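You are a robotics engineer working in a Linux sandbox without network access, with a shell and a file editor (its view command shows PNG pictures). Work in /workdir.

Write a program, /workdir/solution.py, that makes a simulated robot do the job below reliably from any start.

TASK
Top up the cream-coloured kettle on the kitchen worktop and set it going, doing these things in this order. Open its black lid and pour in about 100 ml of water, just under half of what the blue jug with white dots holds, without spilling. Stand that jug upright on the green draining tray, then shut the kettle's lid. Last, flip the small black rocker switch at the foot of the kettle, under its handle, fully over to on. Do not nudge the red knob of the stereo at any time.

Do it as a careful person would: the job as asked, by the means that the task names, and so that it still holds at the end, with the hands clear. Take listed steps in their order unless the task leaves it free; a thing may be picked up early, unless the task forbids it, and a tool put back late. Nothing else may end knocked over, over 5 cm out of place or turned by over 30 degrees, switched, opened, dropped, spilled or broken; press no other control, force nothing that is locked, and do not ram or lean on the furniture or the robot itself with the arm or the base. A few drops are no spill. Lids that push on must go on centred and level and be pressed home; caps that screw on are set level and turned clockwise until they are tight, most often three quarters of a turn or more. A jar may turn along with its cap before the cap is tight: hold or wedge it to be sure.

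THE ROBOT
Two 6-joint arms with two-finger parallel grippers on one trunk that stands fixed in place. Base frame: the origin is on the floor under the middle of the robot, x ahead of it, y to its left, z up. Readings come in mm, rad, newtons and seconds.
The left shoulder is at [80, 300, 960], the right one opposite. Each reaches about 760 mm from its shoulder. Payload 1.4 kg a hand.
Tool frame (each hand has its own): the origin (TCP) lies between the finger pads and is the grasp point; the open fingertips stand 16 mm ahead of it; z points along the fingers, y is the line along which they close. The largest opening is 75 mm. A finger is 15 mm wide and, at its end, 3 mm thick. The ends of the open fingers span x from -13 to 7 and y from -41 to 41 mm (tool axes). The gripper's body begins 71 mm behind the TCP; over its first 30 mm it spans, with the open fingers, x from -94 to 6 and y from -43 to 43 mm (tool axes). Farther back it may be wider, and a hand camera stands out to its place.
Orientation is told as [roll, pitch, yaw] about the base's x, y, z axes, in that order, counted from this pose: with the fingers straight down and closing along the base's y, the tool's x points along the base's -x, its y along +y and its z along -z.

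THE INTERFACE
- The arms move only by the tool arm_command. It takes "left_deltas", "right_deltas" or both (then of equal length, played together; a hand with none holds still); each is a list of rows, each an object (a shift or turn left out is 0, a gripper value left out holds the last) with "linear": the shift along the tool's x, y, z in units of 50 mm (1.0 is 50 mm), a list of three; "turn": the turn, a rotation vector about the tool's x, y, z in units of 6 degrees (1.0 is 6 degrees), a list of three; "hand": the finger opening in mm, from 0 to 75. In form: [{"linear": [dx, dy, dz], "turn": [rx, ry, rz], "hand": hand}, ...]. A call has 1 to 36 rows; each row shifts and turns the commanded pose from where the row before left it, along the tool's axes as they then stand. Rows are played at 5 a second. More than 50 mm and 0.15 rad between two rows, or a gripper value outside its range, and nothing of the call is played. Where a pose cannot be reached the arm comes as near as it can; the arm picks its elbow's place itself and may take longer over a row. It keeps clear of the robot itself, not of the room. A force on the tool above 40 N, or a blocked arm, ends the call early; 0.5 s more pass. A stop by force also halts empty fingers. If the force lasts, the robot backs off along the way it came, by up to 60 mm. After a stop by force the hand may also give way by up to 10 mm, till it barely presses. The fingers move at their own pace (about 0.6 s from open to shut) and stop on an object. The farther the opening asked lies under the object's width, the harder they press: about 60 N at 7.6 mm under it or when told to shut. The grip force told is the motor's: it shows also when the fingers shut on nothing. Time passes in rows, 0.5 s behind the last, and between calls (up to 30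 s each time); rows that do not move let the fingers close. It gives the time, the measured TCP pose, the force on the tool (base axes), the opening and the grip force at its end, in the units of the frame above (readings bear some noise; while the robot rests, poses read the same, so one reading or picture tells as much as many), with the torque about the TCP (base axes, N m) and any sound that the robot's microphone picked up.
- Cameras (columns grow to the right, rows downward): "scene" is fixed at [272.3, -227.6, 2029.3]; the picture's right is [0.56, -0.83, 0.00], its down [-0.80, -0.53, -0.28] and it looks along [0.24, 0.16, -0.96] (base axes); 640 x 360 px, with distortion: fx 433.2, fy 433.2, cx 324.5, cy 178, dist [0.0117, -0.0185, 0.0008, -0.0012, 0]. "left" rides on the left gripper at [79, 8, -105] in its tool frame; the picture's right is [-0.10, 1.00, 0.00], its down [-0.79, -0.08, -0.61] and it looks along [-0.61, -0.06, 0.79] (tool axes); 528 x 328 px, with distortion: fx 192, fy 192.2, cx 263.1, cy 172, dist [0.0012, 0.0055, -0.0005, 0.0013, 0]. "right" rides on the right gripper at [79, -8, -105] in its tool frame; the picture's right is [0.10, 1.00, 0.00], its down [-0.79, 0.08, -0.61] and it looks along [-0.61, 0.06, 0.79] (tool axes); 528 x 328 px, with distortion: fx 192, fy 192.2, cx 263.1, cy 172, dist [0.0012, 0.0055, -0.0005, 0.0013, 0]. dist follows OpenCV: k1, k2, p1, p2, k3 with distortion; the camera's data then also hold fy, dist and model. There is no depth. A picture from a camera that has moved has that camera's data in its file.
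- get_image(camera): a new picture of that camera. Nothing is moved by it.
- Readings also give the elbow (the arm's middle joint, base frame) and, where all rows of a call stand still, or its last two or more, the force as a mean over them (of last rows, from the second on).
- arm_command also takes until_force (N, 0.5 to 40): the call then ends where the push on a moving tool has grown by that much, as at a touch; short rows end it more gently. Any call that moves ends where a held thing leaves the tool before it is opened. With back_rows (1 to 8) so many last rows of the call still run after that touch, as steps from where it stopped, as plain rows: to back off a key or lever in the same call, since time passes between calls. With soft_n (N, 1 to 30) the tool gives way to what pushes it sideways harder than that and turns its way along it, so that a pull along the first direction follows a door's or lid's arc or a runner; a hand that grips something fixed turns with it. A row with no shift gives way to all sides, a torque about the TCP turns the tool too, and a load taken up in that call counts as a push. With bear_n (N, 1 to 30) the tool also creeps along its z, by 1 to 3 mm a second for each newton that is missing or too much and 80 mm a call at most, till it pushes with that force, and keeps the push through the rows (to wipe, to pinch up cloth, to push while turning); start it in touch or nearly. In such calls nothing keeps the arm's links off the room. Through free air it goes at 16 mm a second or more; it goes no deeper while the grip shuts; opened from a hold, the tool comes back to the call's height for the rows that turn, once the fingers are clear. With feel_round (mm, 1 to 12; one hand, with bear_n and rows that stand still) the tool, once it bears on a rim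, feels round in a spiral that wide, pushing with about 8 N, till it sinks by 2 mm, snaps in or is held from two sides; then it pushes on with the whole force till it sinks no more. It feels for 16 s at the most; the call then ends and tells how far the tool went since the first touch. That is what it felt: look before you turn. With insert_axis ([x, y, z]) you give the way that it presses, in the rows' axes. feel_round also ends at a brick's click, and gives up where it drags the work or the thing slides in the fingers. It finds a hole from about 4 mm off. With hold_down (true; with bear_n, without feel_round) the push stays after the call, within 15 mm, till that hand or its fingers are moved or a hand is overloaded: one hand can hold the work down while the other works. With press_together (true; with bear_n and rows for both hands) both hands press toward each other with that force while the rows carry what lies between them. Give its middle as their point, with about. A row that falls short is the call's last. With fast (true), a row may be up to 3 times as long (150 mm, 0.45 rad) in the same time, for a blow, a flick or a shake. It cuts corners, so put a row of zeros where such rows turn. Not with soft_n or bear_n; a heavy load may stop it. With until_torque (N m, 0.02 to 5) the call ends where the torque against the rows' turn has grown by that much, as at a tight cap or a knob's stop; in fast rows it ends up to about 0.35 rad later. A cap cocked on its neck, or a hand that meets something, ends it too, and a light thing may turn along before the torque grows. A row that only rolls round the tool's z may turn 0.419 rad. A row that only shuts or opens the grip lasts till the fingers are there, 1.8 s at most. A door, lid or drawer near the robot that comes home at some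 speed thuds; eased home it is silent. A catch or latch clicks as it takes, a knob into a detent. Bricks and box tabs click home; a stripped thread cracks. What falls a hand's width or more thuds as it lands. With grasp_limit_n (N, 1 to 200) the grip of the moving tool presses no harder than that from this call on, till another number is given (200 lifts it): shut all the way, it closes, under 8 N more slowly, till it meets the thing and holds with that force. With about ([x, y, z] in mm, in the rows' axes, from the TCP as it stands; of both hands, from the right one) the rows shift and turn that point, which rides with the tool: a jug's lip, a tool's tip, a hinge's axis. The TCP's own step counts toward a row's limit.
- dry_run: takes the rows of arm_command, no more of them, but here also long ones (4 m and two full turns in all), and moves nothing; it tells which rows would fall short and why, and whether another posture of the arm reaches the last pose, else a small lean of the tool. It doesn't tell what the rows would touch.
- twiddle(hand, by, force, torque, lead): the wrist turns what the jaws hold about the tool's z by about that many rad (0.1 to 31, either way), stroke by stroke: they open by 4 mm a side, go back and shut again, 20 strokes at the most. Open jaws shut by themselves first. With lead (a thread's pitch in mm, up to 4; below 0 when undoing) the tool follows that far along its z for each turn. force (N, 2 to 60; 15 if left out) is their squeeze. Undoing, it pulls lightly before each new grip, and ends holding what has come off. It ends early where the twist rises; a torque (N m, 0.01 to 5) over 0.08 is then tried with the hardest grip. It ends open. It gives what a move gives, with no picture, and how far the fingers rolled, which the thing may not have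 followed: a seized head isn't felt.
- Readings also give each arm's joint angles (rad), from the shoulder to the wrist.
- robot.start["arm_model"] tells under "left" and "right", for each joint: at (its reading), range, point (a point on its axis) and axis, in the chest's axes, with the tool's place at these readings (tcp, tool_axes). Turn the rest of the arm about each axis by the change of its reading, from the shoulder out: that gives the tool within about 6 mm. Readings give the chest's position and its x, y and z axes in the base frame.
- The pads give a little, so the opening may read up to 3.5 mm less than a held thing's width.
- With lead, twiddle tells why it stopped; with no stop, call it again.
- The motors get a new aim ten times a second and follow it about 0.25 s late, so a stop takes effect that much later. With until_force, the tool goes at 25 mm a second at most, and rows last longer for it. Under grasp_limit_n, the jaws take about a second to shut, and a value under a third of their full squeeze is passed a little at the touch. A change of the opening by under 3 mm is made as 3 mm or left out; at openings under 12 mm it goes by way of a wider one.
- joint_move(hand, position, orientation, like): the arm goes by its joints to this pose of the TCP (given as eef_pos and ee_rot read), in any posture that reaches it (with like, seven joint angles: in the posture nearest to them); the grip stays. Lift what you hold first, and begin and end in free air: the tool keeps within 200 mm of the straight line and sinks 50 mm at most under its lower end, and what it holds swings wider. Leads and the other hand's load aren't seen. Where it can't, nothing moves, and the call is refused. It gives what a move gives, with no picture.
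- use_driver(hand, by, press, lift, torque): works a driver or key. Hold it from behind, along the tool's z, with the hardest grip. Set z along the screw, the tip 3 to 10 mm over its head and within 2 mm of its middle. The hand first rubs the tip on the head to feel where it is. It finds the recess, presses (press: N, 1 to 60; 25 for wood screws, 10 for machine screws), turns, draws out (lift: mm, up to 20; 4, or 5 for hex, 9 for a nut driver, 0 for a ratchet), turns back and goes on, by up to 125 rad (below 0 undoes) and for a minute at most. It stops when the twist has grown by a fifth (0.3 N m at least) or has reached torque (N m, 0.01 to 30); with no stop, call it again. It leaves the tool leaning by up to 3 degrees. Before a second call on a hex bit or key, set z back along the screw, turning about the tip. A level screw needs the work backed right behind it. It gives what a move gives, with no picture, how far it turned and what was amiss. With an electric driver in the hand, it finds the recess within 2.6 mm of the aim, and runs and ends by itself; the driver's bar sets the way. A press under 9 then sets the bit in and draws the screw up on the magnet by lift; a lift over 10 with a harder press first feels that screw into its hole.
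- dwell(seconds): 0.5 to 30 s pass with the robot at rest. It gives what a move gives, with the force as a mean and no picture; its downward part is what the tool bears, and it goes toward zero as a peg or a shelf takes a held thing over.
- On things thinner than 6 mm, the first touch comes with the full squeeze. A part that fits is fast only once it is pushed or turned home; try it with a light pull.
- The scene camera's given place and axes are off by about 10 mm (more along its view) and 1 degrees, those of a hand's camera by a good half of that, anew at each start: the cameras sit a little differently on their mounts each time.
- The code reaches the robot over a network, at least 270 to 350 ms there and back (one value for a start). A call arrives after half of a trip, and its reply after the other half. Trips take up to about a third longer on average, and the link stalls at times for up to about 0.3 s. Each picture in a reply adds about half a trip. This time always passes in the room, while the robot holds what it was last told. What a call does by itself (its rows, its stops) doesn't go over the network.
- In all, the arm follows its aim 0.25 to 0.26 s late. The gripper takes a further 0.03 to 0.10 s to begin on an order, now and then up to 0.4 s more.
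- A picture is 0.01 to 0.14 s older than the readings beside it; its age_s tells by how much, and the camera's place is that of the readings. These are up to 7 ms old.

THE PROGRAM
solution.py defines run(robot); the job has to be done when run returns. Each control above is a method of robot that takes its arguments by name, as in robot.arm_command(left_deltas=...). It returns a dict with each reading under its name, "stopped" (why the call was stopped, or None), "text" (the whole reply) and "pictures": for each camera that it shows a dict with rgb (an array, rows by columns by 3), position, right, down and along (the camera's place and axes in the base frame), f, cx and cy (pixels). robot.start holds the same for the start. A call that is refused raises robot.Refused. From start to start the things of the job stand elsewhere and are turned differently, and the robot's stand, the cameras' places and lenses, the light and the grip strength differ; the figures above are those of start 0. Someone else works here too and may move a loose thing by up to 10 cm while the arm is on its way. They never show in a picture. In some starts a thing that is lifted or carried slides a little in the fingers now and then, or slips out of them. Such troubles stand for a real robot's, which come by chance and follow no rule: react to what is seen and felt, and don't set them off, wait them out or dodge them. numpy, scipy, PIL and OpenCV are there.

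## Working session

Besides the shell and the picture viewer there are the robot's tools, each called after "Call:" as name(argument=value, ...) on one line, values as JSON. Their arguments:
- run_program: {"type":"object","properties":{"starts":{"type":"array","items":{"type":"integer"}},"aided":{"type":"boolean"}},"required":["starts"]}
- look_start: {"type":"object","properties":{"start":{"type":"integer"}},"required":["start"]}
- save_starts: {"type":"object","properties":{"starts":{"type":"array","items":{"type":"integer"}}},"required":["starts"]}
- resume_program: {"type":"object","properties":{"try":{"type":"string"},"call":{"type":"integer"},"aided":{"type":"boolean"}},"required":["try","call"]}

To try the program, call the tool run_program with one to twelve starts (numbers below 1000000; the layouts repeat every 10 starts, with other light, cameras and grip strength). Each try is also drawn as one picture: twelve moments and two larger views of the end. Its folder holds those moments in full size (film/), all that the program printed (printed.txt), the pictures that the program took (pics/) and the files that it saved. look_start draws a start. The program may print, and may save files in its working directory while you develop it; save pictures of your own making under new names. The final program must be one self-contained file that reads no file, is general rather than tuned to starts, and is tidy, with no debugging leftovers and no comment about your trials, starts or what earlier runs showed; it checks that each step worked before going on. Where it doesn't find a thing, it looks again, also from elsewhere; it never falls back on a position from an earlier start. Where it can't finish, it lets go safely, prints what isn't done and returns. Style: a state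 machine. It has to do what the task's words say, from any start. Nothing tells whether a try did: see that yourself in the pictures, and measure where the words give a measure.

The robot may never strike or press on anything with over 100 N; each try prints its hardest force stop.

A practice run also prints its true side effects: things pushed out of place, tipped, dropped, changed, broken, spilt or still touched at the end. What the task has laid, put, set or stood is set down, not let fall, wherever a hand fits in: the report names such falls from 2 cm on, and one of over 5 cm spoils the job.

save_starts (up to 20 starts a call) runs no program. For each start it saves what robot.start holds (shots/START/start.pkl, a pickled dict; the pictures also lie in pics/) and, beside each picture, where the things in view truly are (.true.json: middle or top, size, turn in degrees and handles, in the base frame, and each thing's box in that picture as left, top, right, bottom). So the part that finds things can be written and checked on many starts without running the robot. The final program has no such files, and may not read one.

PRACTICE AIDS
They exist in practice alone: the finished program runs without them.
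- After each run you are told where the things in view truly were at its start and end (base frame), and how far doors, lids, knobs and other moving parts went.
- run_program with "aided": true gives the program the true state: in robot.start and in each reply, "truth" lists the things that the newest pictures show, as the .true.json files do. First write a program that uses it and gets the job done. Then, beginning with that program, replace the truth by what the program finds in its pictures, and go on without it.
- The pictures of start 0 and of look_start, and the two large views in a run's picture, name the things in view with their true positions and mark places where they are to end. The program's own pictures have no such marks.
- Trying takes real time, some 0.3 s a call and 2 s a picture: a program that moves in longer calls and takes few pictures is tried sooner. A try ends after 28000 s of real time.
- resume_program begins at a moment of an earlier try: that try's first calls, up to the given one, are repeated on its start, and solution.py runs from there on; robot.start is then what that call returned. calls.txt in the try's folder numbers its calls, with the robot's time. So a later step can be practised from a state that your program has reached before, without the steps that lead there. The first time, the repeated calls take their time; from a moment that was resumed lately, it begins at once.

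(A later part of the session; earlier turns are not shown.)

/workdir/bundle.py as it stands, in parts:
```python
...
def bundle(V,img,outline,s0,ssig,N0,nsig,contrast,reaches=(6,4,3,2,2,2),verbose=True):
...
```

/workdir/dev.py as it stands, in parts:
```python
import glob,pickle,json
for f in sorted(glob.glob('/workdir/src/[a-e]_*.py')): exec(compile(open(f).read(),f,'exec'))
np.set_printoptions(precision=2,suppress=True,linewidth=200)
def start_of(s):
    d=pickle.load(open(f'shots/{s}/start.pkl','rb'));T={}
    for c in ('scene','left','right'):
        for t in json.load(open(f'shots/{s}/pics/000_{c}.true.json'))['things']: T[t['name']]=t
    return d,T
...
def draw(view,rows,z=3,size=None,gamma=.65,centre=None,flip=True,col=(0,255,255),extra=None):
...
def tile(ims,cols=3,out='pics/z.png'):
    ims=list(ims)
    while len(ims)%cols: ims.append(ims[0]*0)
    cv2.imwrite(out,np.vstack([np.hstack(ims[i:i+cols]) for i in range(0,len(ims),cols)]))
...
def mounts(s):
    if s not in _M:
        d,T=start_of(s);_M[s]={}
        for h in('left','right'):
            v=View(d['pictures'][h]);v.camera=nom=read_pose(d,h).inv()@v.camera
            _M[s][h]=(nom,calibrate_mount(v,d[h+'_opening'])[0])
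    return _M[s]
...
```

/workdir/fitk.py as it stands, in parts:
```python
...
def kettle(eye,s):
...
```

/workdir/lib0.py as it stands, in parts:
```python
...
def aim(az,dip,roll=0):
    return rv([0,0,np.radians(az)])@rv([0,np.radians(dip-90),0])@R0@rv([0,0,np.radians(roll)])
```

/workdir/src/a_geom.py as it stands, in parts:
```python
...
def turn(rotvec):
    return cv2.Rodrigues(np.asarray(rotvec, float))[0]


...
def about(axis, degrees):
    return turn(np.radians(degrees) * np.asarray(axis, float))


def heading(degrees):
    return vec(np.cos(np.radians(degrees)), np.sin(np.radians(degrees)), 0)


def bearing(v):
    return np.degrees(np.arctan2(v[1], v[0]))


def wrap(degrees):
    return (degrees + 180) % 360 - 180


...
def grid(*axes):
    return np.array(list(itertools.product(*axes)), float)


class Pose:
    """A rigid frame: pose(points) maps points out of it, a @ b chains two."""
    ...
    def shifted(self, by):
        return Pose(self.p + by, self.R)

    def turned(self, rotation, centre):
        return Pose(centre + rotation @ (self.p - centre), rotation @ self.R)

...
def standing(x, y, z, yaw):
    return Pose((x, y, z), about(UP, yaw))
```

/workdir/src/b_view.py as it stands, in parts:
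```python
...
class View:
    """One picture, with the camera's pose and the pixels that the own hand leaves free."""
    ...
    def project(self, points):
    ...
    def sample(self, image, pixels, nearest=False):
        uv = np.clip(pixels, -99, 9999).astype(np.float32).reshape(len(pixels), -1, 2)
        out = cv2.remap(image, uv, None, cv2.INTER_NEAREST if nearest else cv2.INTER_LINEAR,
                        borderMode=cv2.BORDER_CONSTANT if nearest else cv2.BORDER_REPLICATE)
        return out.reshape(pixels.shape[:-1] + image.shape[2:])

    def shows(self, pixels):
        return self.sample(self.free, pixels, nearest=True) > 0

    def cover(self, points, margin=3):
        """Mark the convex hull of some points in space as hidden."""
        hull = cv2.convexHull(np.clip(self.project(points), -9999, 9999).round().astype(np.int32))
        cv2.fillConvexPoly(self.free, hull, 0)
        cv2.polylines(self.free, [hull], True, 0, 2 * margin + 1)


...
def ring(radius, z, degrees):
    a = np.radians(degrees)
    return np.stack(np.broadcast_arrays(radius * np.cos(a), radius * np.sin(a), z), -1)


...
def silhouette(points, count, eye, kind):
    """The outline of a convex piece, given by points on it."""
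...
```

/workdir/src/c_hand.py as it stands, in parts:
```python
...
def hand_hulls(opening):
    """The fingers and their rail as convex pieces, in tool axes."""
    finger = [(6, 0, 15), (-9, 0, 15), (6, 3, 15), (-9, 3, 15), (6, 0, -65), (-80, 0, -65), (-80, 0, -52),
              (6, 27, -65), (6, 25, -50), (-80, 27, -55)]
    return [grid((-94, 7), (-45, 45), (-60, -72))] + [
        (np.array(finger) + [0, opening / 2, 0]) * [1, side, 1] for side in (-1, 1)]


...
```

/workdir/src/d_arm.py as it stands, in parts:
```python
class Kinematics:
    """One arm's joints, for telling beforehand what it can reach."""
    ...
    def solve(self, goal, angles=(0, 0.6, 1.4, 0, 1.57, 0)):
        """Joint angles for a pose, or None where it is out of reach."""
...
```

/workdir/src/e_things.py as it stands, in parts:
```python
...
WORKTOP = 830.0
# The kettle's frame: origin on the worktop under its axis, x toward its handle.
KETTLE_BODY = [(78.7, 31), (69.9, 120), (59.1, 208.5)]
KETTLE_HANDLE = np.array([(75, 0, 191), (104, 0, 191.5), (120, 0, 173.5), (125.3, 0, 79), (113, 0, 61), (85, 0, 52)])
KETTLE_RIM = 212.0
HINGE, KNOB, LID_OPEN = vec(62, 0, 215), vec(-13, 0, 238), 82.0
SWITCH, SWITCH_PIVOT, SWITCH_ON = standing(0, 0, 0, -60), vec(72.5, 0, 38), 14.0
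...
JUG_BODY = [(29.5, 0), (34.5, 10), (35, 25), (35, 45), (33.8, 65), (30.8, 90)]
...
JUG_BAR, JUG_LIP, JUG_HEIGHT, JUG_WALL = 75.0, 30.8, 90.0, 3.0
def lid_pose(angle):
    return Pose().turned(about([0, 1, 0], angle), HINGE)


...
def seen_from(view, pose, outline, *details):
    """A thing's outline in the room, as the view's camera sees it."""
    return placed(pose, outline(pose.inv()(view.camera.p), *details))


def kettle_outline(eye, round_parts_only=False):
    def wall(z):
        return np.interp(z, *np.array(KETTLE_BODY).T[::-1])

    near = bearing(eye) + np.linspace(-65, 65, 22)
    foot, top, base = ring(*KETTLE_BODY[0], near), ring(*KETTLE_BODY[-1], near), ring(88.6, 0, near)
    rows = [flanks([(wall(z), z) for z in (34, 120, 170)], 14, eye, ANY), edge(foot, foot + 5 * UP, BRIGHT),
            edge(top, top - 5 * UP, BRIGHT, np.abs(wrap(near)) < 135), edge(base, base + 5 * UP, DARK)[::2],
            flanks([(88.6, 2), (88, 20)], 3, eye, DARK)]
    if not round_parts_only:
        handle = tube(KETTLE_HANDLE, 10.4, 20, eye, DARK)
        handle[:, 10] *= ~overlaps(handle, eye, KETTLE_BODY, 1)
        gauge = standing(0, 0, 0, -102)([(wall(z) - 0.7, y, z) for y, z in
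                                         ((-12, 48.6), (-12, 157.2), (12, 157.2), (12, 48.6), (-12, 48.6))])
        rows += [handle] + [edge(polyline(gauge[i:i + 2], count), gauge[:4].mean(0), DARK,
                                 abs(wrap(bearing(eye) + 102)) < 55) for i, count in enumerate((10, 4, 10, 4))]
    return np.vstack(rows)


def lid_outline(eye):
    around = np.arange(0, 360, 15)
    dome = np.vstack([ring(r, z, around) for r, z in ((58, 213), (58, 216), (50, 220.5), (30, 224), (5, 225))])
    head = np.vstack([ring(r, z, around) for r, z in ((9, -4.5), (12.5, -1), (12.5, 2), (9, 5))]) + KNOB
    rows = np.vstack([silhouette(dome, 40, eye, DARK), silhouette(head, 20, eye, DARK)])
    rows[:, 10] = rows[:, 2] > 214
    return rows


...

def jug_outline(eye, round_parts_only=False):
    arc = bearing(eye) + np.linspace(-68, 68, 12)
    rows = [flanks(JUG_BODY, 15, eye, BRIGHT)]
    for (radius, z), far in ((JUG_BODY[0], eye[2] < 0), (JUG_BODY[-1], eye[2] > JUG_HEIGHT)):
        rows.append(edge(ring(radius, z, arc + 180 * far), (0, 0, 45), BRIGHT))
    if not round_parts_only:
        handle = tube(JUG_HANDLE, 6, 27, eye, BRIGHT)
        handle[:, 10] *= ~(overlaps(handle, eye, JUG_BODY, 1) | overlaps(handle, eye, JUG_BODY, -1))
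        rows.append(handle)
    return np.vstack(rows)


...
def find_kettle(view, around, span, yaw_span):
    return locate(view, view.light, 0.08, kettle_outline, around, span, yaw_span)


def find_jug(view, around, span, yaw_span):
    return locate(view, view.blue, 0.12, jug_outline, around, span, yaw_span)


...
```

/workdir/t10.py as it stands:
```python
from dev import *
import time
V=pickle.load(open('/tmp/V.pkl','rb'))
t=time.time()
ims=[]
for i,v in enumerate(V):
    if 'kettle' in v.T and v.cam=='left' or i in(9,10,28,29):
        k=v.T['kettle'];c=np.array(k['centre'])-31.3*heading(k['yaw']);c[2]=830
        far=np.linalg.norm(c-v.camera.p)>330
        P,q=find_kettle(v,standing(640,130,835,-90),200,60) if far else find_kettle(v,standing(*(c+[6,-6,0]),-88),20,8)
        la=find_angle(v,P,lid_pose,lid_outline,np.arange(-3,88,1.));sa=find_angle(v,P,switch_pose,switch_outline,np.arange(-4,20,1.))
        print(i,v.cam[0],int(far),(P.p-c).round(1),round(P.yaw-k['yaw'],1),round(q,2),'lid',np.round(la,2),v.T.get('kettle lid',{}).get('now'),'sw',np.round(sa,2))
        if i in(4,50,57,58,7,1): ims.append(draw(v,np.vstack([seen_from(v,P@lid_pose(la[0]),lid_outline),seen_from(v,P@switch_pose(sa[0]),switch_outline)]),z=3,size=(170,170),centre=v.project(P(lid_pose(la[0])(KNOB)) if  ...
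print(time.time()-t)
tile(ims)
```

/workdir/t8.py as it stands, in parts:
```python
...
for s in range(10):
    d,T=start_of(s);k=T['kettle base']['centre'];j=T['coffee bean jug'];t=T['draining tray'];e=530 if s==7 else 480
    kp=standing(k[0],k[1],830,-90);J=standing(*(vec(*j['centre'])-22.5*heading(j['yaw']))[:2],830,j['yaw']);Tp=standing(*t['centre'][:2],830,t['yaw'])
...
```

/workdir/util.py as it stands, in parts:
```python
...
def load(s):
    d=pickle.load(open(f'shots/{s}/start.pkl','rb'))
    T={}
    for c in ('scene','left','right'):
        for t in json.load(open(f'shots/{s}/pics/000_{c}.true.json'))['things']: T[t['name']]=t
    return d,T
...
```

View /workdir/pics/z.png

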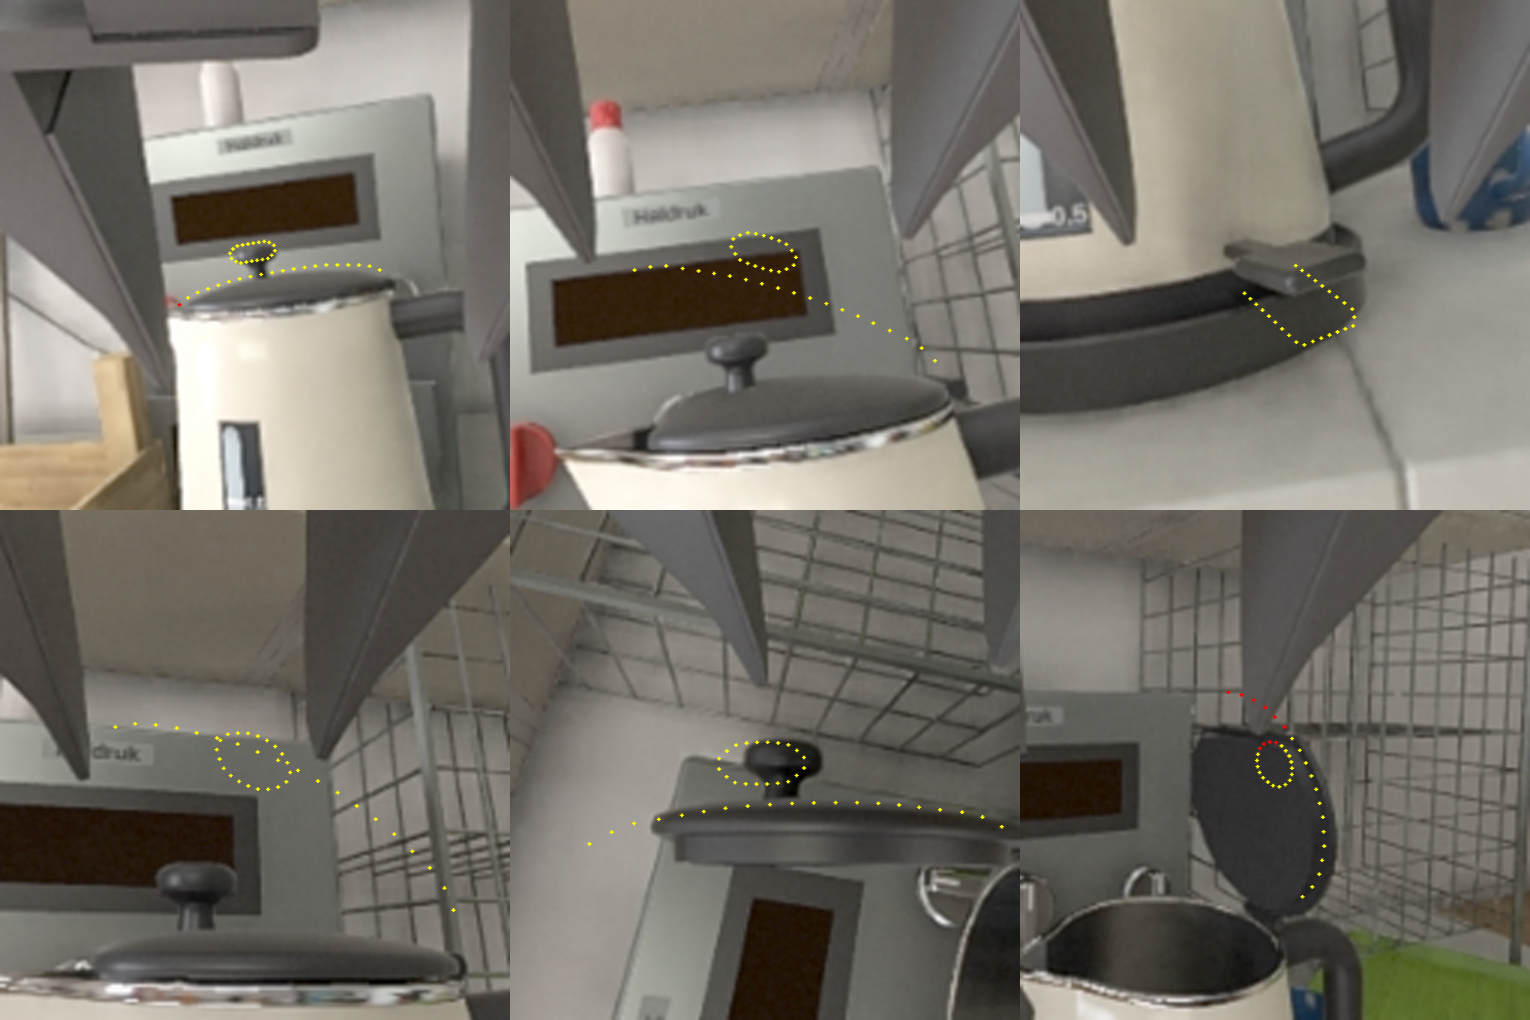

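```bash
cd /workdir; cat > fitl.py <<'E'
from bundle import *
P0=dict(cx=(5,4),r=(53,4),z0=(214,3),d1=(3.5,2),d2=(6.5,2),d3=(8,2),kx=(-13,3),kz=(238,3),kr=(12,2),kh=(5,2),hz=(215,2),hx=(62,2),w1=(124.6,2),ww=(8.6,1),wt=(40,2),wb=(35,2))
names=list(P0);s0=vec(*[v[0] for v in P0.values()]);ss=vec(*[v[1] for v in P0.values()])
class D(dict): __getattr__=dict.__getitem__
def lid(eye,s):
    p=D(zip(names,s));around=np.arange(0,360,10)
    dome=np.vstack([ring(r,z,around) for r,z in((p.r,p.z0-3),(p.r,p.z0),(p.r*.85,p.z0+p.d1),(p.r*.5,p.z0+p.d2),(5,p.z0+p.d3))])+[p.cx,0,0]
    head=np.vstack([ring(r,z,around) for r,z in((p.kr*.72,-p.kh),(p.kr,-p.kh*.3),(p.kr,p.kh*.3),(p.kr*.72,p.kh))])+[p.kx,0,p.kz]
    rows=np.vstack([silhouette(dome,40,eye,DARK),silhouette(head,20,eye,DARK)]);rows[:,10]=rows[:,2]>p.z0-1
    return rows
def sw(eye,s):
    p=D(zip(names,s));rows=silhouette(grid((92,p.w1),(-p.ww,p.ww),(p.wb,p.wt)),36,eye,DARK);rows[:,10]=rows[:,0]>96;return rows
def o(v,n,s):
    P=Pose().turned(turn(np.radians(n[4:])),v.camera.p)@standing(*n[:4]);p=D(zip(names,s))
    L=P@Pose().turned(about([0,1,0],v.T['kettle lid']['now']),vec(p.hx,0,p.hz))
    a,b=seen_from(v,L,lid,s),seen_from(v,P@SWITCH,sw,s)
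    a[:,10]*=v.i not in(2,21,6,25);b[:,10]*=v.i in(0,2,5,19,21,24,1,20)
    return np.vstack([seen_from(v,P,kettle_outline),a,b])
V=pickle.load(open('/tmp/V.pkl','rb'));idx=[0,1,2,3,4,5,19,20,21,22,23,24,9,28,46,48,50,57]
for i in idx:V[i].i=i
V=[V[i] for i in idx];N0=[]
for v in V:
    k=v.T['kettle'];c=np.array(k['centre'])-31.3*heading(k['yaw']);c[2]=835
    P,q=find_kettle(v,standing(*c,k['yaw']),15,5);N0.append(np.r_[P.p,k['yaw'],0,0,0])
s,sd,N,Q=bundle(V,lambda v:v.light,o,s0,ss,N0,[5,5,5,.5,.3,.3,.3],.06,(5,4,3,2,2))
print(' '.join(f'{n}={a:.1f}({b:.1f})' for n,a,b in zip(names,s,sd)))
tile([draw(V[i],o(V[i],N[i],s),z=3,size=(170,130),centre=V[i].project(standing(*N[i][:4])(lid_pose(V[i].T['kettle lid']['now'])(KNOB-[-10,0,15])))) for i in (0,4,10,15,16,17)])
E
python3 fitl.py; python3 - <<'E'
from dev import *
V=pickle.load(open('/tmp/V.pkl','rb'))
tile([np.ascontiguousarray(V[i].rgb[::-1,::-1,::-1]) for i in(3,72,73)],3,'pics/z2.png')
E
```

```text
cx=5.5(0.4) r=54.8(0.5) z0=212.4(0.3) d1=2.4(0.3) d2=4.9(0.3) d3=5.3(0.5) kx=-12.2(0.2) kz=231.6(0.1) kr=10.7(0.2) kh=4.6(0.1) hz=210.7(0.4) hx=61.7(0.5) w1=124.7(0.2) ww=8.6(0.2) wt=40.1(0.3) wb=35.6(0.3)
```

View /workdir/pics/z.png

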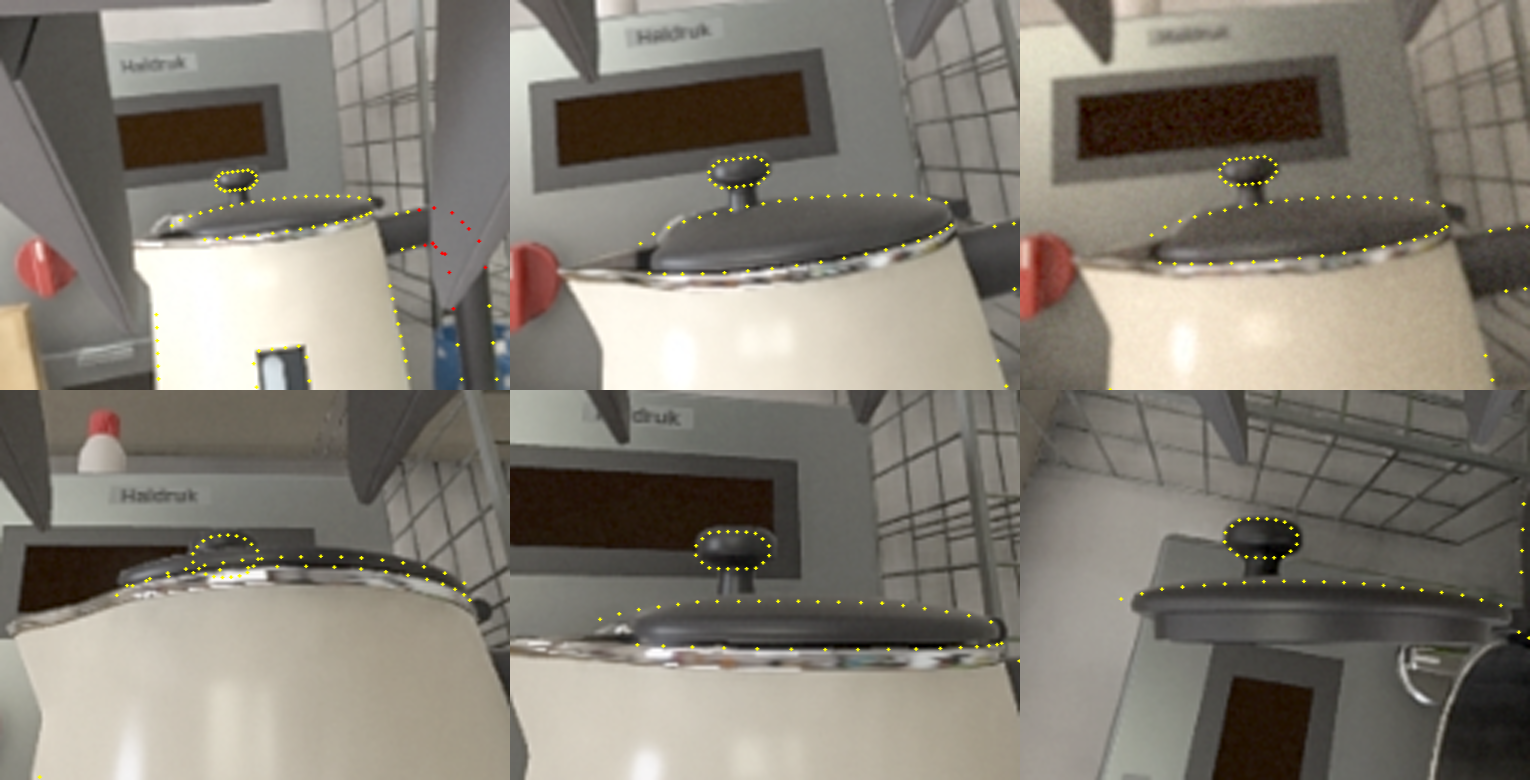

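View /workdir/pics/z2.png

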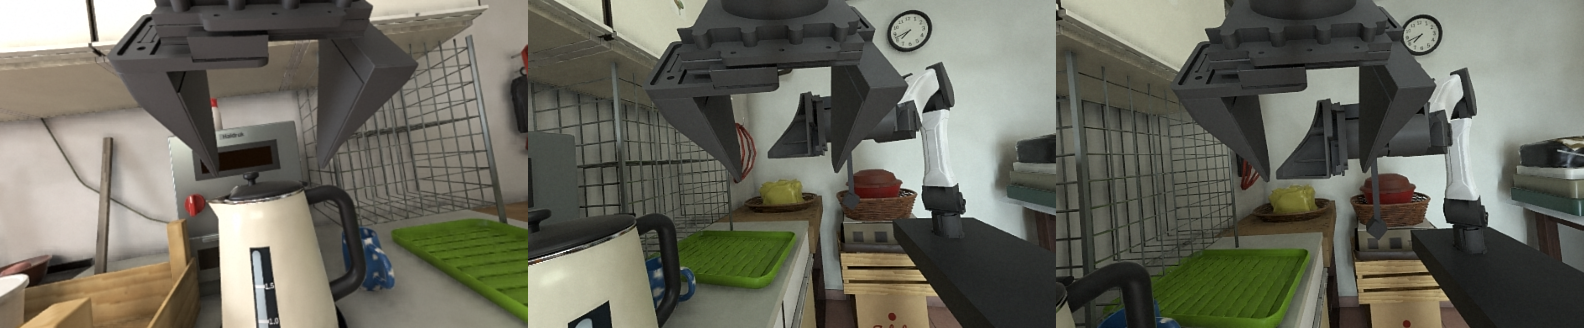

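```bash
cd /workdir; cat > t11.py <<'E'
from dev import *
V=pickle.load(open('/tmp/V.pkl','rb'))
A=[];b=[]
for i in (0,1,5,6,9,10,11,12,13,14,18,19,20,24,25,28,29,30,31,32,33,37,38,49,59,69):
    v=V[i];k=v.T['kettle'];c=np.array(k['centre'])-31.3*heading(k['yaw']);c[2]=830;j=v.T['coffee bean jug'];cj=vec(*j['centre'])-26*heading(j['yaw']);cj[2]=830
    K,qk=find_kettle(v,standing(*(c+[0,0,5]),k['yaw']),15,5);J,qj=find_jug(v,standing(*(cj+[0,0,5]),j['yaw']),15,5)
    print(i,(K.p-c).round(1),round(qk,2),(J.p-cj).round(1),round(qj,2),round(wrap(J.yaw-j['yaw']),1))
    if qk>.65 and qj>.6 and v.cam=='right':
        A.append(np.c_[K.p-v.camera.p,-(J.p-v.camera.p),heading(j['yaw'])]);b.append(c-cj)
A=np.vstack(A);b=np.concatenate(b);x=np.linalg.lstsq(A,b,rcond=None)[0];print(x.round(4).tolist(),np.std(A@x-b),np.sqrt(np.diag(np.linalg.inv(A.T@A))).round(4).tolist())
E
python3 t11.py
```

```text
0 [-1.1 -2.5  6.9] 0.91 [-0.3 -3.4  4. ] 0.51 -0.6
1 [-3.1  1.   4.7] 0.94 [ 4.   2.4 -0.1] 0.63 0.0
5 [-0.1 -2.   6.4] 0.92 [-3.3 -0.5  6.1] 0.46 -1.3
6 [-1.3 -1.7  5.2] 0.96 [-2.  -2.7  4.3] 0.26 0.0
9 [-2.7  2.5  8.4] 0.79 [-6.4  5.3  7.3] 0.71 -0.0
10 [-0.  -0.2  7.6] 0.74 [-4.7  2.4  6.4] 0.68 0.0
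11 [-0.7  3.7  6.6] 0.78 [-3.9  5.6  5. ] 0.53 -0.0
12 [ 1.  -1.5  7.5] 0.74 [-0.9  1.   5.9] 0.78 -0.0
13 [ 3.1 -3.2  6.8] 0.79 [-3.1 -1.2  7.1] 0.62 0.4
14 [ 3.3 -1.   6.6] 0.83 [-2.8 -2.9  7.2] 0.72 0.0
18 [-2.2 -8.6  8. ] 0.8 [-3.7 -3.9  6.9] 0.68 1.4
19 [-0.8 -1.1 -0.1] 0.91 [ 2.8 -4.6 -4.1] 0.53 0.4
20 [0.6 2.7 0. ] 0.9 [ 7.   4.5 -4.3] 0.59 -0.0
24 [ 1.9  2.  -0.5] 0.9 [ 4.7  2.3 -2.4] 0.41 0.0
25 [ 2.1  0.4 -1.9] 0.95 [ 2.4 -0.1  1.9] 0.37 -1.7
28 [-0.7  0.5  6.6] 0.81 [-4.9  2.9  5.8] 0.72 -0.0
29 [ 0.9 -0.   5.5] 0.78 [-3.5  2.5  4.6] 0.63 0.0
30 [-0.8  2.7  6.3] 0.92 [-4.2  5.4  4.8] 0.42 -0.0
31 [ 1.1 -1.8  5.8] 0.8 [-0.4  2.1  4.1] 0.74 0.0
32 [ 2.7 -1.   5.7] 0.81 [-0.7  1.9  3.4] 0.75 -0.0
33 [ 1.2 -0.8  2.6] 0.89 [-2.  -0.1  2.7] 0.73 0.3
37 [ 1.2 -3.8  3.2] 0.81 [-2.5 -3.7  2.8] 0.68 0.7
38 [-3.6 -0.4 14.3] 0.84 [-6.2  2.3 13.4] 0.66 -0.1
49 [-0.7 -7.5  5.8] 0.96 [ 2.2 -8.2  5.7] 0.44 -1.2
59 [ 6.4 -4.3 13.6] 0.27 [-6.4  1.9 13.9] 0.72 -0.0
69 [-0.1 -7.7  6.7] 0.73 [ 2.2 -6.   1.6] 0.64 0.0
[1.0097, 1.0067, 3.5503] 1.3987274589018441 [0.0018, 0.0028, 0.5419]
```

```bash
cd /workdir; python3 - <<'E'
s=open('src/e_things.py').read()
s=s.replace("KETTLE_BODY = [(78.7, 31), (69.9, 120), (59.1, 208.5)]","KETTLE_BODY = [(79.6, 31.3), (70.7, 121), (59.8, 211)]")
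s=s.replace("[(75, 0, 191), (104, 0, 191.5), (120, 0, 173.5), (125.3, 0, 79), (113, 0, 61), (85, 0, 52)]","[(76, 0, 193), (105.5, 0, 194), (121.5, 0, 176), (127, 0, 80), (114, 0, 62), (86, 0, 52.6)]")
s=s.replace("vec(62, 0, 215), vec(-13, 0, 238), 82.0","vec(62, 0, 214), vec(-12.4, 0, 234.5), 82.0")
s=s.replace("ring(88.6, 0, near)","ring(89.6, 0, near)").replace("[(88.6, 2), (88, 20)]","[(89.6, 2), (89, 20)]").replace("KETTLE_HANDLE, 10.4","KETTLE_HANDLE, 10.5")
s=s.replace("((-12, 48.6), (-12, 157.2), (12, 157.2), (12, 48.6), (-12, 48.6))","((-12, 49), (-12, 159), (12, 159), (12, 49), (-12, 49))")
old=s[s.index("    dome = np.vstack"):s.index("def jug_outline")]
new='''    dome = np.vstack([ring(r, z, around) for r, z in ((54, 212), (54, 215), (46, 217.5), (27, 220))]) + [7, 0, 0]
    head = np.vstack([ring(r, z, around) for r, z in ((8, -4.7), (11, -1.4), (11, 1.4), (8, 4.7))]) + KNOB
    rows = np.vstack([silhouette(dome, 40, eye, DARK), silhouette(head, 20, eye, DARK)])
    rows[:, 10] = rows[:, 2] > 214
    return rows


def switch_outline(eye):
    rows = silhouette(grid((93, 126), (-8.7, 8.7), (36, 40.6)), 36, eye, DARK)
    rows[:, 10] = rows[:, 0] > 97
    return rows


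'''
s=s.replace(old,new)
s+='''

def inner_radius(z):
    return np.interp(z, *np.array(JUG_BODY).T[::-1]) - JUG_WALL


def water_level(view, jug):
    """The height of the waterline on the jug's far wall, where blue turns to grey, and the size of that step."""
    eye = jug.inv()(view.camera.p)
    z = np.arange(10, JUG_HEIGHT - 3, 0.5)
    wall = ring(inner_radius(z)[:, None], z[:, None], bearing(eye) + 180 + np.arange(-44, 45, 4))
    at_mouth = wall + (eye - wall) * (JUG_HEIGHT - wall[..., 2:]) / (eye[2] - wall[..., 2:])
    pixels = view.project(jug(wall))
    seen = (np.linalg.norm(at_mouth[..., :2], axis=-1) < JUG_LIP - JUG_WALL - 1.5) & view.shows(pixels)
    blueness = view.sample(view.blue / (view.light ** 2 + 0.05), pixels)
    both = seen[8:] & seen[:-8]
    step = ((blueness[8:] - blueness[:-8]) * both).sum(1) / np.maximum(both.sum(1), 10)
    view.unwrapped = (blueness, view.sample(view.rgb, pixels), seen, step)
    peak = step.argmax()
    weight = np.maximum(step - 0.6 * step[peak], 0) * (np.abs(np.arange(len(step)) - peak) <= 6)
    return np.sum(weight * z[4:-4]) / max(weight.sum(), 1e-9), step[peak]


class TrayMap:
    """Where the green tray lies, as cells of the worktop."""

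    CELL = 5.0
    XS, YS = np.arange(350, 950, CELL), np.arange(-750, 450, CELL)

    def __init__(self, view):
        cells = grid(self.XS, self.YS, [WORKTOP + 15]).reshape(len(self.XS), len(self.YS), 3)
        pixels = view.project(cells)
        green = (view.sample(view.green, pixels) > 0.12) & view.shows(pixels)
        green = cv2.morphologyEx(green.astype(np.uint8), cv2.MORPH_OPEN, np.ones((5, 5)))
        count, labels, stats, _ = cv2.connectedComponentsWithStats(green)
        self.mask = np.zeros_like(green)
        if count > 1:
            patch = np.argwhere(labels == 1 + stats[1:, cv2.CC_STAT_AREA].argmax())
            cv2.fillConvexPoly(self.mask, cv2.convexHull(patch[:, ::-1].astype(np.int32)), 1)
        self.area = self.mask.sum() * self.CELL ** 2
        self.distances = self.CELL * (cv2.distanceTransform(1 - self.mask, cv2.DIST_L2, 5)
                                      - cv2.distanceTransform(self.mask, cv2.DIST_L2, 5))

    def distance(self, points):
        """How far points lie outside the tray's edge, seen from above; below zero inside."""
        i, j = (np.clip(np.round((points[..., k] - axis[0]) / self.CELL).astype(int), 0, len(axis) - 1)
                for k, axis in enumerate((self.XS, self.YS)))
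        return self.distances[i, j]
'''
open('src/e_things.py','w').write(s)
E
python3 t10.py | awk '$1<6 || ($1>18 && $1<25) || ($1>44 && $1<59)' ; cat > t12.py <<'E'
from dev import *
V=pickle.load(open('/tmp/V.pkl','rb'))
ims=[]
for i in (69,70,71):
    v=V[i];j=v.T['coffee bean jug'];cj=vec(*j['centre'])-22.5*heading(j['yaw']);cj[2]=835
    J,q=find_jug(v,standing(*cj,j['yaw']),15,5);print(J.p-cj,q,water_level(v,J))
    b,rgb,seen,step=v.unwrapped
    im=np.hstack([rgb[...,::-1]*1.5,cv2.cvtColor(np.clip(60+b*150,0,255).astype(np.float32),8)*(.5+.5*seen[...,None]),np.repeat(np.r_[[0]*4,step,[0]*4][:,None,None]*500+50,10,1).repeat(3,2)])
    ims.append(cv2.resize(np.clip(im,0,255).astype(np.uint8)[::-1],(400,400),interpolation=0))
for i in(1,17,38):
    v=V[i];t=TrayMap(v);m=cv2.cvtColor(t.mask*160,8);T=v.T['draining tray'];P=standing(*T['centre'],T['yaw'])([(-130,-200,0),(130,-200,0),(130,200,0),(-130,200,0)])
    m=cv2.resize(m,None,fx=2,fy=2,interpolation=0);cv2.polylines(m,[np.stack([(P[:,1]+750)/2.5,(P[:,0]-350)/2.5],1).astype(np.int32)],True,(0,0,255));ims.append(cv2.copyMakeBorder(m[:,:400],0,160,0,0,0));print(t.area)
tile(ims)
E
python3 t12.py
```

```text
0 l 1 [ 2.5 -3.5  4. ] -0.5 0.92 lid [-3.    0.58] -0.0 sw [-1.    0.92]
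1 l 1 [0.6 2.  1.7] 0.5 0.93 lid [-1.    0.78] -0.0 sw [-2.    0.49]
2 l 0 [ 3.6 -0.2  0.7] 0.0 0.87 lid [-2.    0.55] -0.0 sw [-1.    0.94]
3 l 1 [2.3 2.9 4.8] 0.1 0.95 lid [-1.    0.55] -0.0 sw [-4.  0.]
4 l 0 [4.2 3.2 6.5] -1.0 0.95 lid [-1.    0.48] -0.0 sw [-4.  0.]
5 l 1 [ 3.4 -2.1  4.3] -0.1 0.92 lid [10.    0.38] -0.0 sw [1.   0.74]
19 l 1 [ 2.8 -2.2 -3. ] -0.3 0.89 lid [-3.    0.52] -0.0 sw [-1.   0.9]
20 l 1 [ 4.5  3.7 -2.7] -0.1 0.92 lid [-1.    0.79] -0.0 sw [0.   0.44]
21 l 1 [ 4.9  2.7 -5.2] -0.2 0.88 lid [-3.    0.49] -0.0 sw [-2.    0.93]
22 l 1 [ 4.7  2.3 -2.8] -0.0 0.95 lid [-1.    0.56] -0.0 sw [-4.  0.]
23 l 0 [ 6.5  3.3 -2.1] -0.1 0.96 lid [-1.    0.53] -0.0 sw [-4.  0.]
24 l 1 [ 5.5  1.9 -2.7] 0.3 0.9 lid [12.    0.34] -0.0 sw [0.   0.67]
45 l 1 [ 3.8 -4.9  3.1] 0.2 0.98 lid [-1.    0.59] -0.0 sw [-4.  0.]
46 l 0 [ 2.8 -4.8  4.7] -0.2 0.94 lid [-1.    0.49] -0.0 sw [-4.  0.]
47 l 0 [ 4.8 -7.2  0.1] 2.0 0.0 lid [62.    0.19] -0.0 sw [-4.  0.]
48 l 0 [ 4.  -5.6  6.1] 0.2 0.64 lid [7.  0.5] -0.0 sw [-4.  0.]
49 l 0 [ 2.5 -6.8  5. ] -0.1 0.97 lid [-3.  0.] -0.0 sw [7.  0.2]
50 l 0 [ 1.  -3.6  5. ] -0.1 0.87 lid [-2.    0.54] -0.0 sw [-4.  0.]
51 l 0 [ 3.  -3.9  5. ] 0.3 0.72 lid [1.   0.43] -0.0 sw [-4.  0.]
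52 l 0 [ 6.  -7.3  6. ] 0.0 0.58 lid [3.   0.31] 0.0 sw [-4.  0.]
53 l 0 [ 6.7 -9.8  4.9] 4.0 0.5 lid [22.    0.27] 19.0 sw [-4.  0.]
54 l 0 [-4.2  1.3  8.4] 0.7 0.69 lid [47.    0.44] 45.4 sw [-4.  0.]
55 l 0 [ 0.2 -2.4  7.3] -0.8 0.69 lid [68.    0.37] 65.2 sw [-4.  0.]
56 l 1 [234.8 -14.5  11. ] -58.9 0.21 lid [29.    0.37] 80.6 sw [17.    0.08]
57 l 1 [ 1.  -5.3  5.8] -0.9 0.81 lid [83.    0.91] 81.9 sw [-4.  0.]
58 l 1 [ 9.7 -5.1  5.7] 0.5 0.92 lid [86.    0.42] 81.9 sw [-4.  0.]
[-1.97 -3.42  4.51] 0.738200644403696 (np.float64(58.23372673530853), np.float64(0.25457806336252314))
[ 0.93 -4.12  1.04] 0.6420629395757403 (np.float64(57.44235410474526), np.float64(0.19313567617665167))
[-1.8  -3.61  2.78] 0.8053505012425043 (np.float64(57.37089372276683), np.float64(0.28742706208002))
46675.0
80225.0
92925.0
```

View /workdir/pics/z.png

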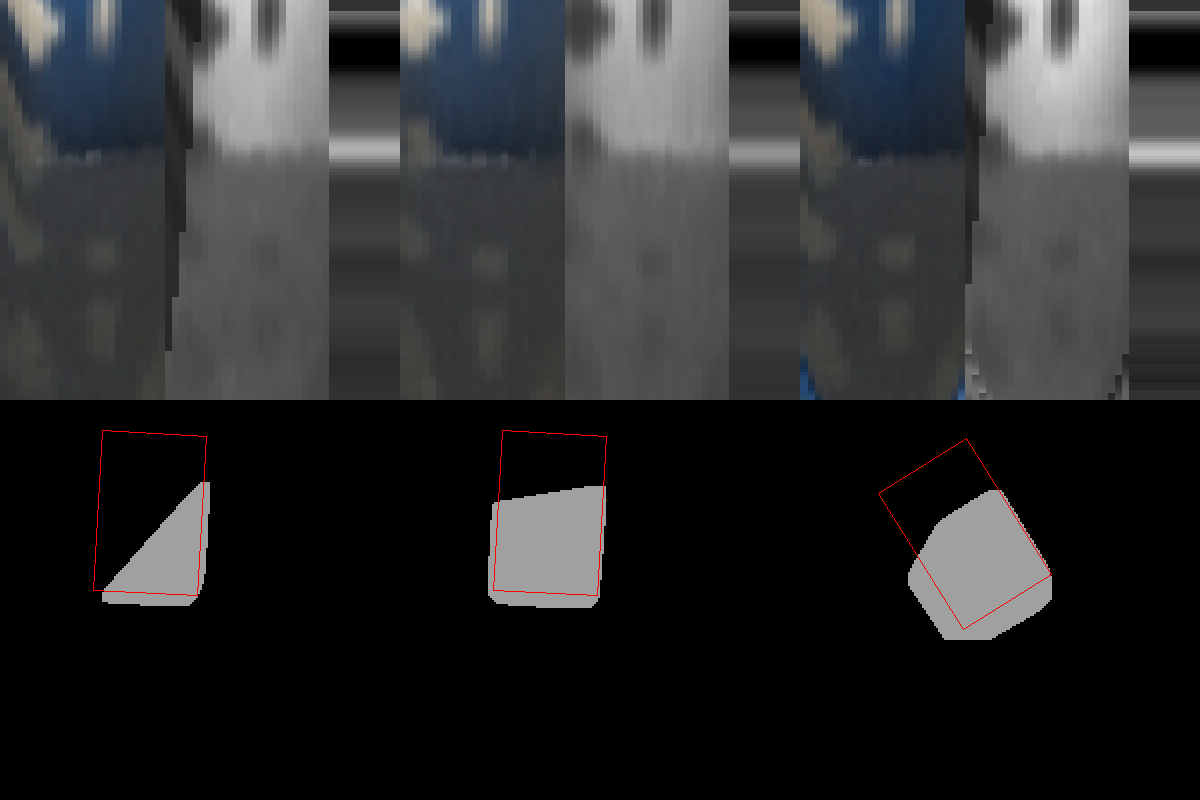

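```bash
cd /workdir; sed -i "s/glob.glob('\/workdir\/src\/\[a-e\]_\*.py')/glob.glob('\/workdir\/src\/[a-f]_*.py')/" dev.py; cat > src/f_room.py <<'E'
# ------------------------------------------------------------------ keeping clear

def hand_points(opening):
    """Points on the outside of a hand and its camera, in tool axes."""
    half = opening / 2
    lines = [((6, half + 3, 15), (6, half + 27, -65)), ((-8, half + 3, 15), (-94, half + 27, -55)),
             ((-8, half, 15), (-94, half, -55)), ((-94, 43, -60), (-94, 43, -101)), ((-94, 0, -65), (-94, 43, -65)),
             ((-94, 43, -71), (6, 43, -71)), ((-94, 43, -101), (6, 43, -101))]
    return np.vstack([np.linspace(*line, 6) * [1, side, 1] for line in lines for side in (-1, 1)]
                     + [ring(34, z, np.arange(0, 360, 45)) + ROLL_AXIS for z in range(-130, -251, -30)]
                     + [grid((70, 96), (-22, 22), (-125, -98)), np.linspace((0, 0, -125), (83, 0, -125), 5)])


JUG_POINTS = np.vstack([ring(r, z, np.arange(0, 360, 30)) for r, z in JUG_BODY])


def off_box(points, low, high):
    beyond = np.maximum(low - points, points - high)
    return np.linalg.norm(np.maximum(beyond, 0), axis=-1) + np.minimum(beyond.max(-1), 0)


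def off_drum(points, radius, bottom, top):
    flat = np.c_[np.hypot(points[:, 0], points[:, 1]) - radius, points[:, 2]]
    return off_box(flat, vec(-999, bottom), vec(0, top))


def off_line(points, a, b):
    along = np.clip((points - a) @ (b - a) / np.sum((b - a) ** 2), 0, 1)
    return np.linalg.norm(points - a - along[:, None] * (b - a), axis=1)


def clearance(points, kettle, tray=None):
    """The least gap between points and the kettle with its lid open, the stereo behind it, and the tray."""
    own = kettle.inv()(points)
    lid = lid_pose(LID_OPEN).inv()(own)
    gaps = [off_drum(own, np.interp(own[:, 2], (31, 211), (80, 61)), 0, KETTLE_RIM), off_drum(own, 90, 0, 24),
            off_line(own, vec(-50, 0, 200), vec(-75, 0, 208)) - 10,
            off_box(SWITCH.inv()(own), vec(70, -9, 33), vec(127, 9, 43)),
            off_drum(lid - [7, 0, 0], 55, 204, 221), off_drum(lid - KNOB, 12, -20, 6),
            off_box(points - kettle.p, vec(108, -80, 0), vec(400, 160, 210)),
            off_box(points - kettle.p, vec(128, -95, 0), vec(400, 165, 400))]
    gaps += [off_line(own, a, b) - 10.5 for a, b in zip(KETTLE_HANDLE, KETTLE_HANDLE[1:])]
    if tray is not None:
        gaps.append(off_box(np.c_[tray.distance(points), own[:, 2]], vec(-999, -99), vec(0, 25)))
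    return min(gap.min() for gap in gaps)
E
cat > t13.py <<'E'
from dev import *
d,T=start_of(0);K=Kinematics(d,'right');nom=mounts(0)['right'][0]
v=View(d['pictures']['right']);v.camera=nom
for P in hand_hulls(20):v.cover(P)
HP=hand_points(20);res=[]
for az in(-10,5,20,35):
 for dip in(30,42,55):
  for roll in(-100,-80,-60,60,80,100):
   R=aim(az,dip,roll)
   for cb in range(120,300,30):
    for el,D in((63,150),(63,180)):
      rel=vec(0,0,90)+D*(np.cos(np.radians(el))*heading(cb)+np.sin(np.radians(el))*UP)
      tool=Pose(rel-R@nom.p,R)
      px=v.project(tool.inv()(JUG_POINTS*[1.25,1.25,1]))
      if not v.shows(px).all():continue
      cj=off_drum(tool(HP),36,0,90).min()
      if cj<30:continue
      out=[]
      for kx,ky in((610,220),(660,120),(610,70)):
        kp=standing(kx,ky,830,-90);t=tool.shifted(vec(kx-68,ky-175,830));c=clearance(t(HP),kp)
        if c<20:break
        q=K.solve(t)
        if q is None:break
        out.append((c,q[2],np.minimum(q-K.limits[:,0],K.limits[:,1]-q).min()))
      else:
        m=np.min(out,0);res.append((round(m[1],2),round(m[2],2),round(m[0]),round(cj),az,dip,roll,cb,D,tool.p.round(),px.mean(0).round()))
res.sort(key=lambda r:-min(r[0]/.8,r[1]/.3,r[2]/40))
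for r in res[:14]:print(*r)
E
time python3 t13.py
```

```text
1.26 0.48 60 75 20 30 -100 210 180 [-23.  60. 180.] [420.  95.]
1.16 0.41 59 65 35 42 100 180 180 [ 24. -24. 176.] [148.  94.]
1.07 0.54 73 60 20 42 -100 210 180 [-38.  54. 165.] [366.  75.]
1.15 0.42 53 40 35 42 100 180 150 [ 38. -24. 149.] [142.  92.]
1.11 0.46 51 54 20 42 -100 240 180 [ -8.  24. 165.] [359. 122.]
1.24 0.48 46 52 20 30 -100 210 150 [-11.  67. 153.] [427.  95.]
0.88 0.43 75 51 35 55 100 180 180 [  9. -35. 161.] [202.  85.]
0.82 0.49 71 43 20 55 -100 240 180 [-28.  17. 153.] [313. 103.]
0.88 0.64 38 72 5 30 -100 210 180 [  2.  44. 180.] [409. 121.]
1.53 0.28 53 47 35 30 -100 240 150 [-14.  51. 153.] [416. 120.]
1.54 0.27 60 72 35 30 -100 240 180 [-20.  39. 180.] [409. 121.]
1.3 0.43 36 70 20 30 -100 240 180 [  7.  30. 180.] [407. 145.]
1.4 0.26 74 56 35 42 -100 240 180 [-34.  29. 165.] [359. 100.]
0.69 0.54 73 59 35 55 -80 240 180 [-34.  33. 169.] [329.  59.]
real	0m2.078s
user	0m2.144s
sys	0m0.139s
```

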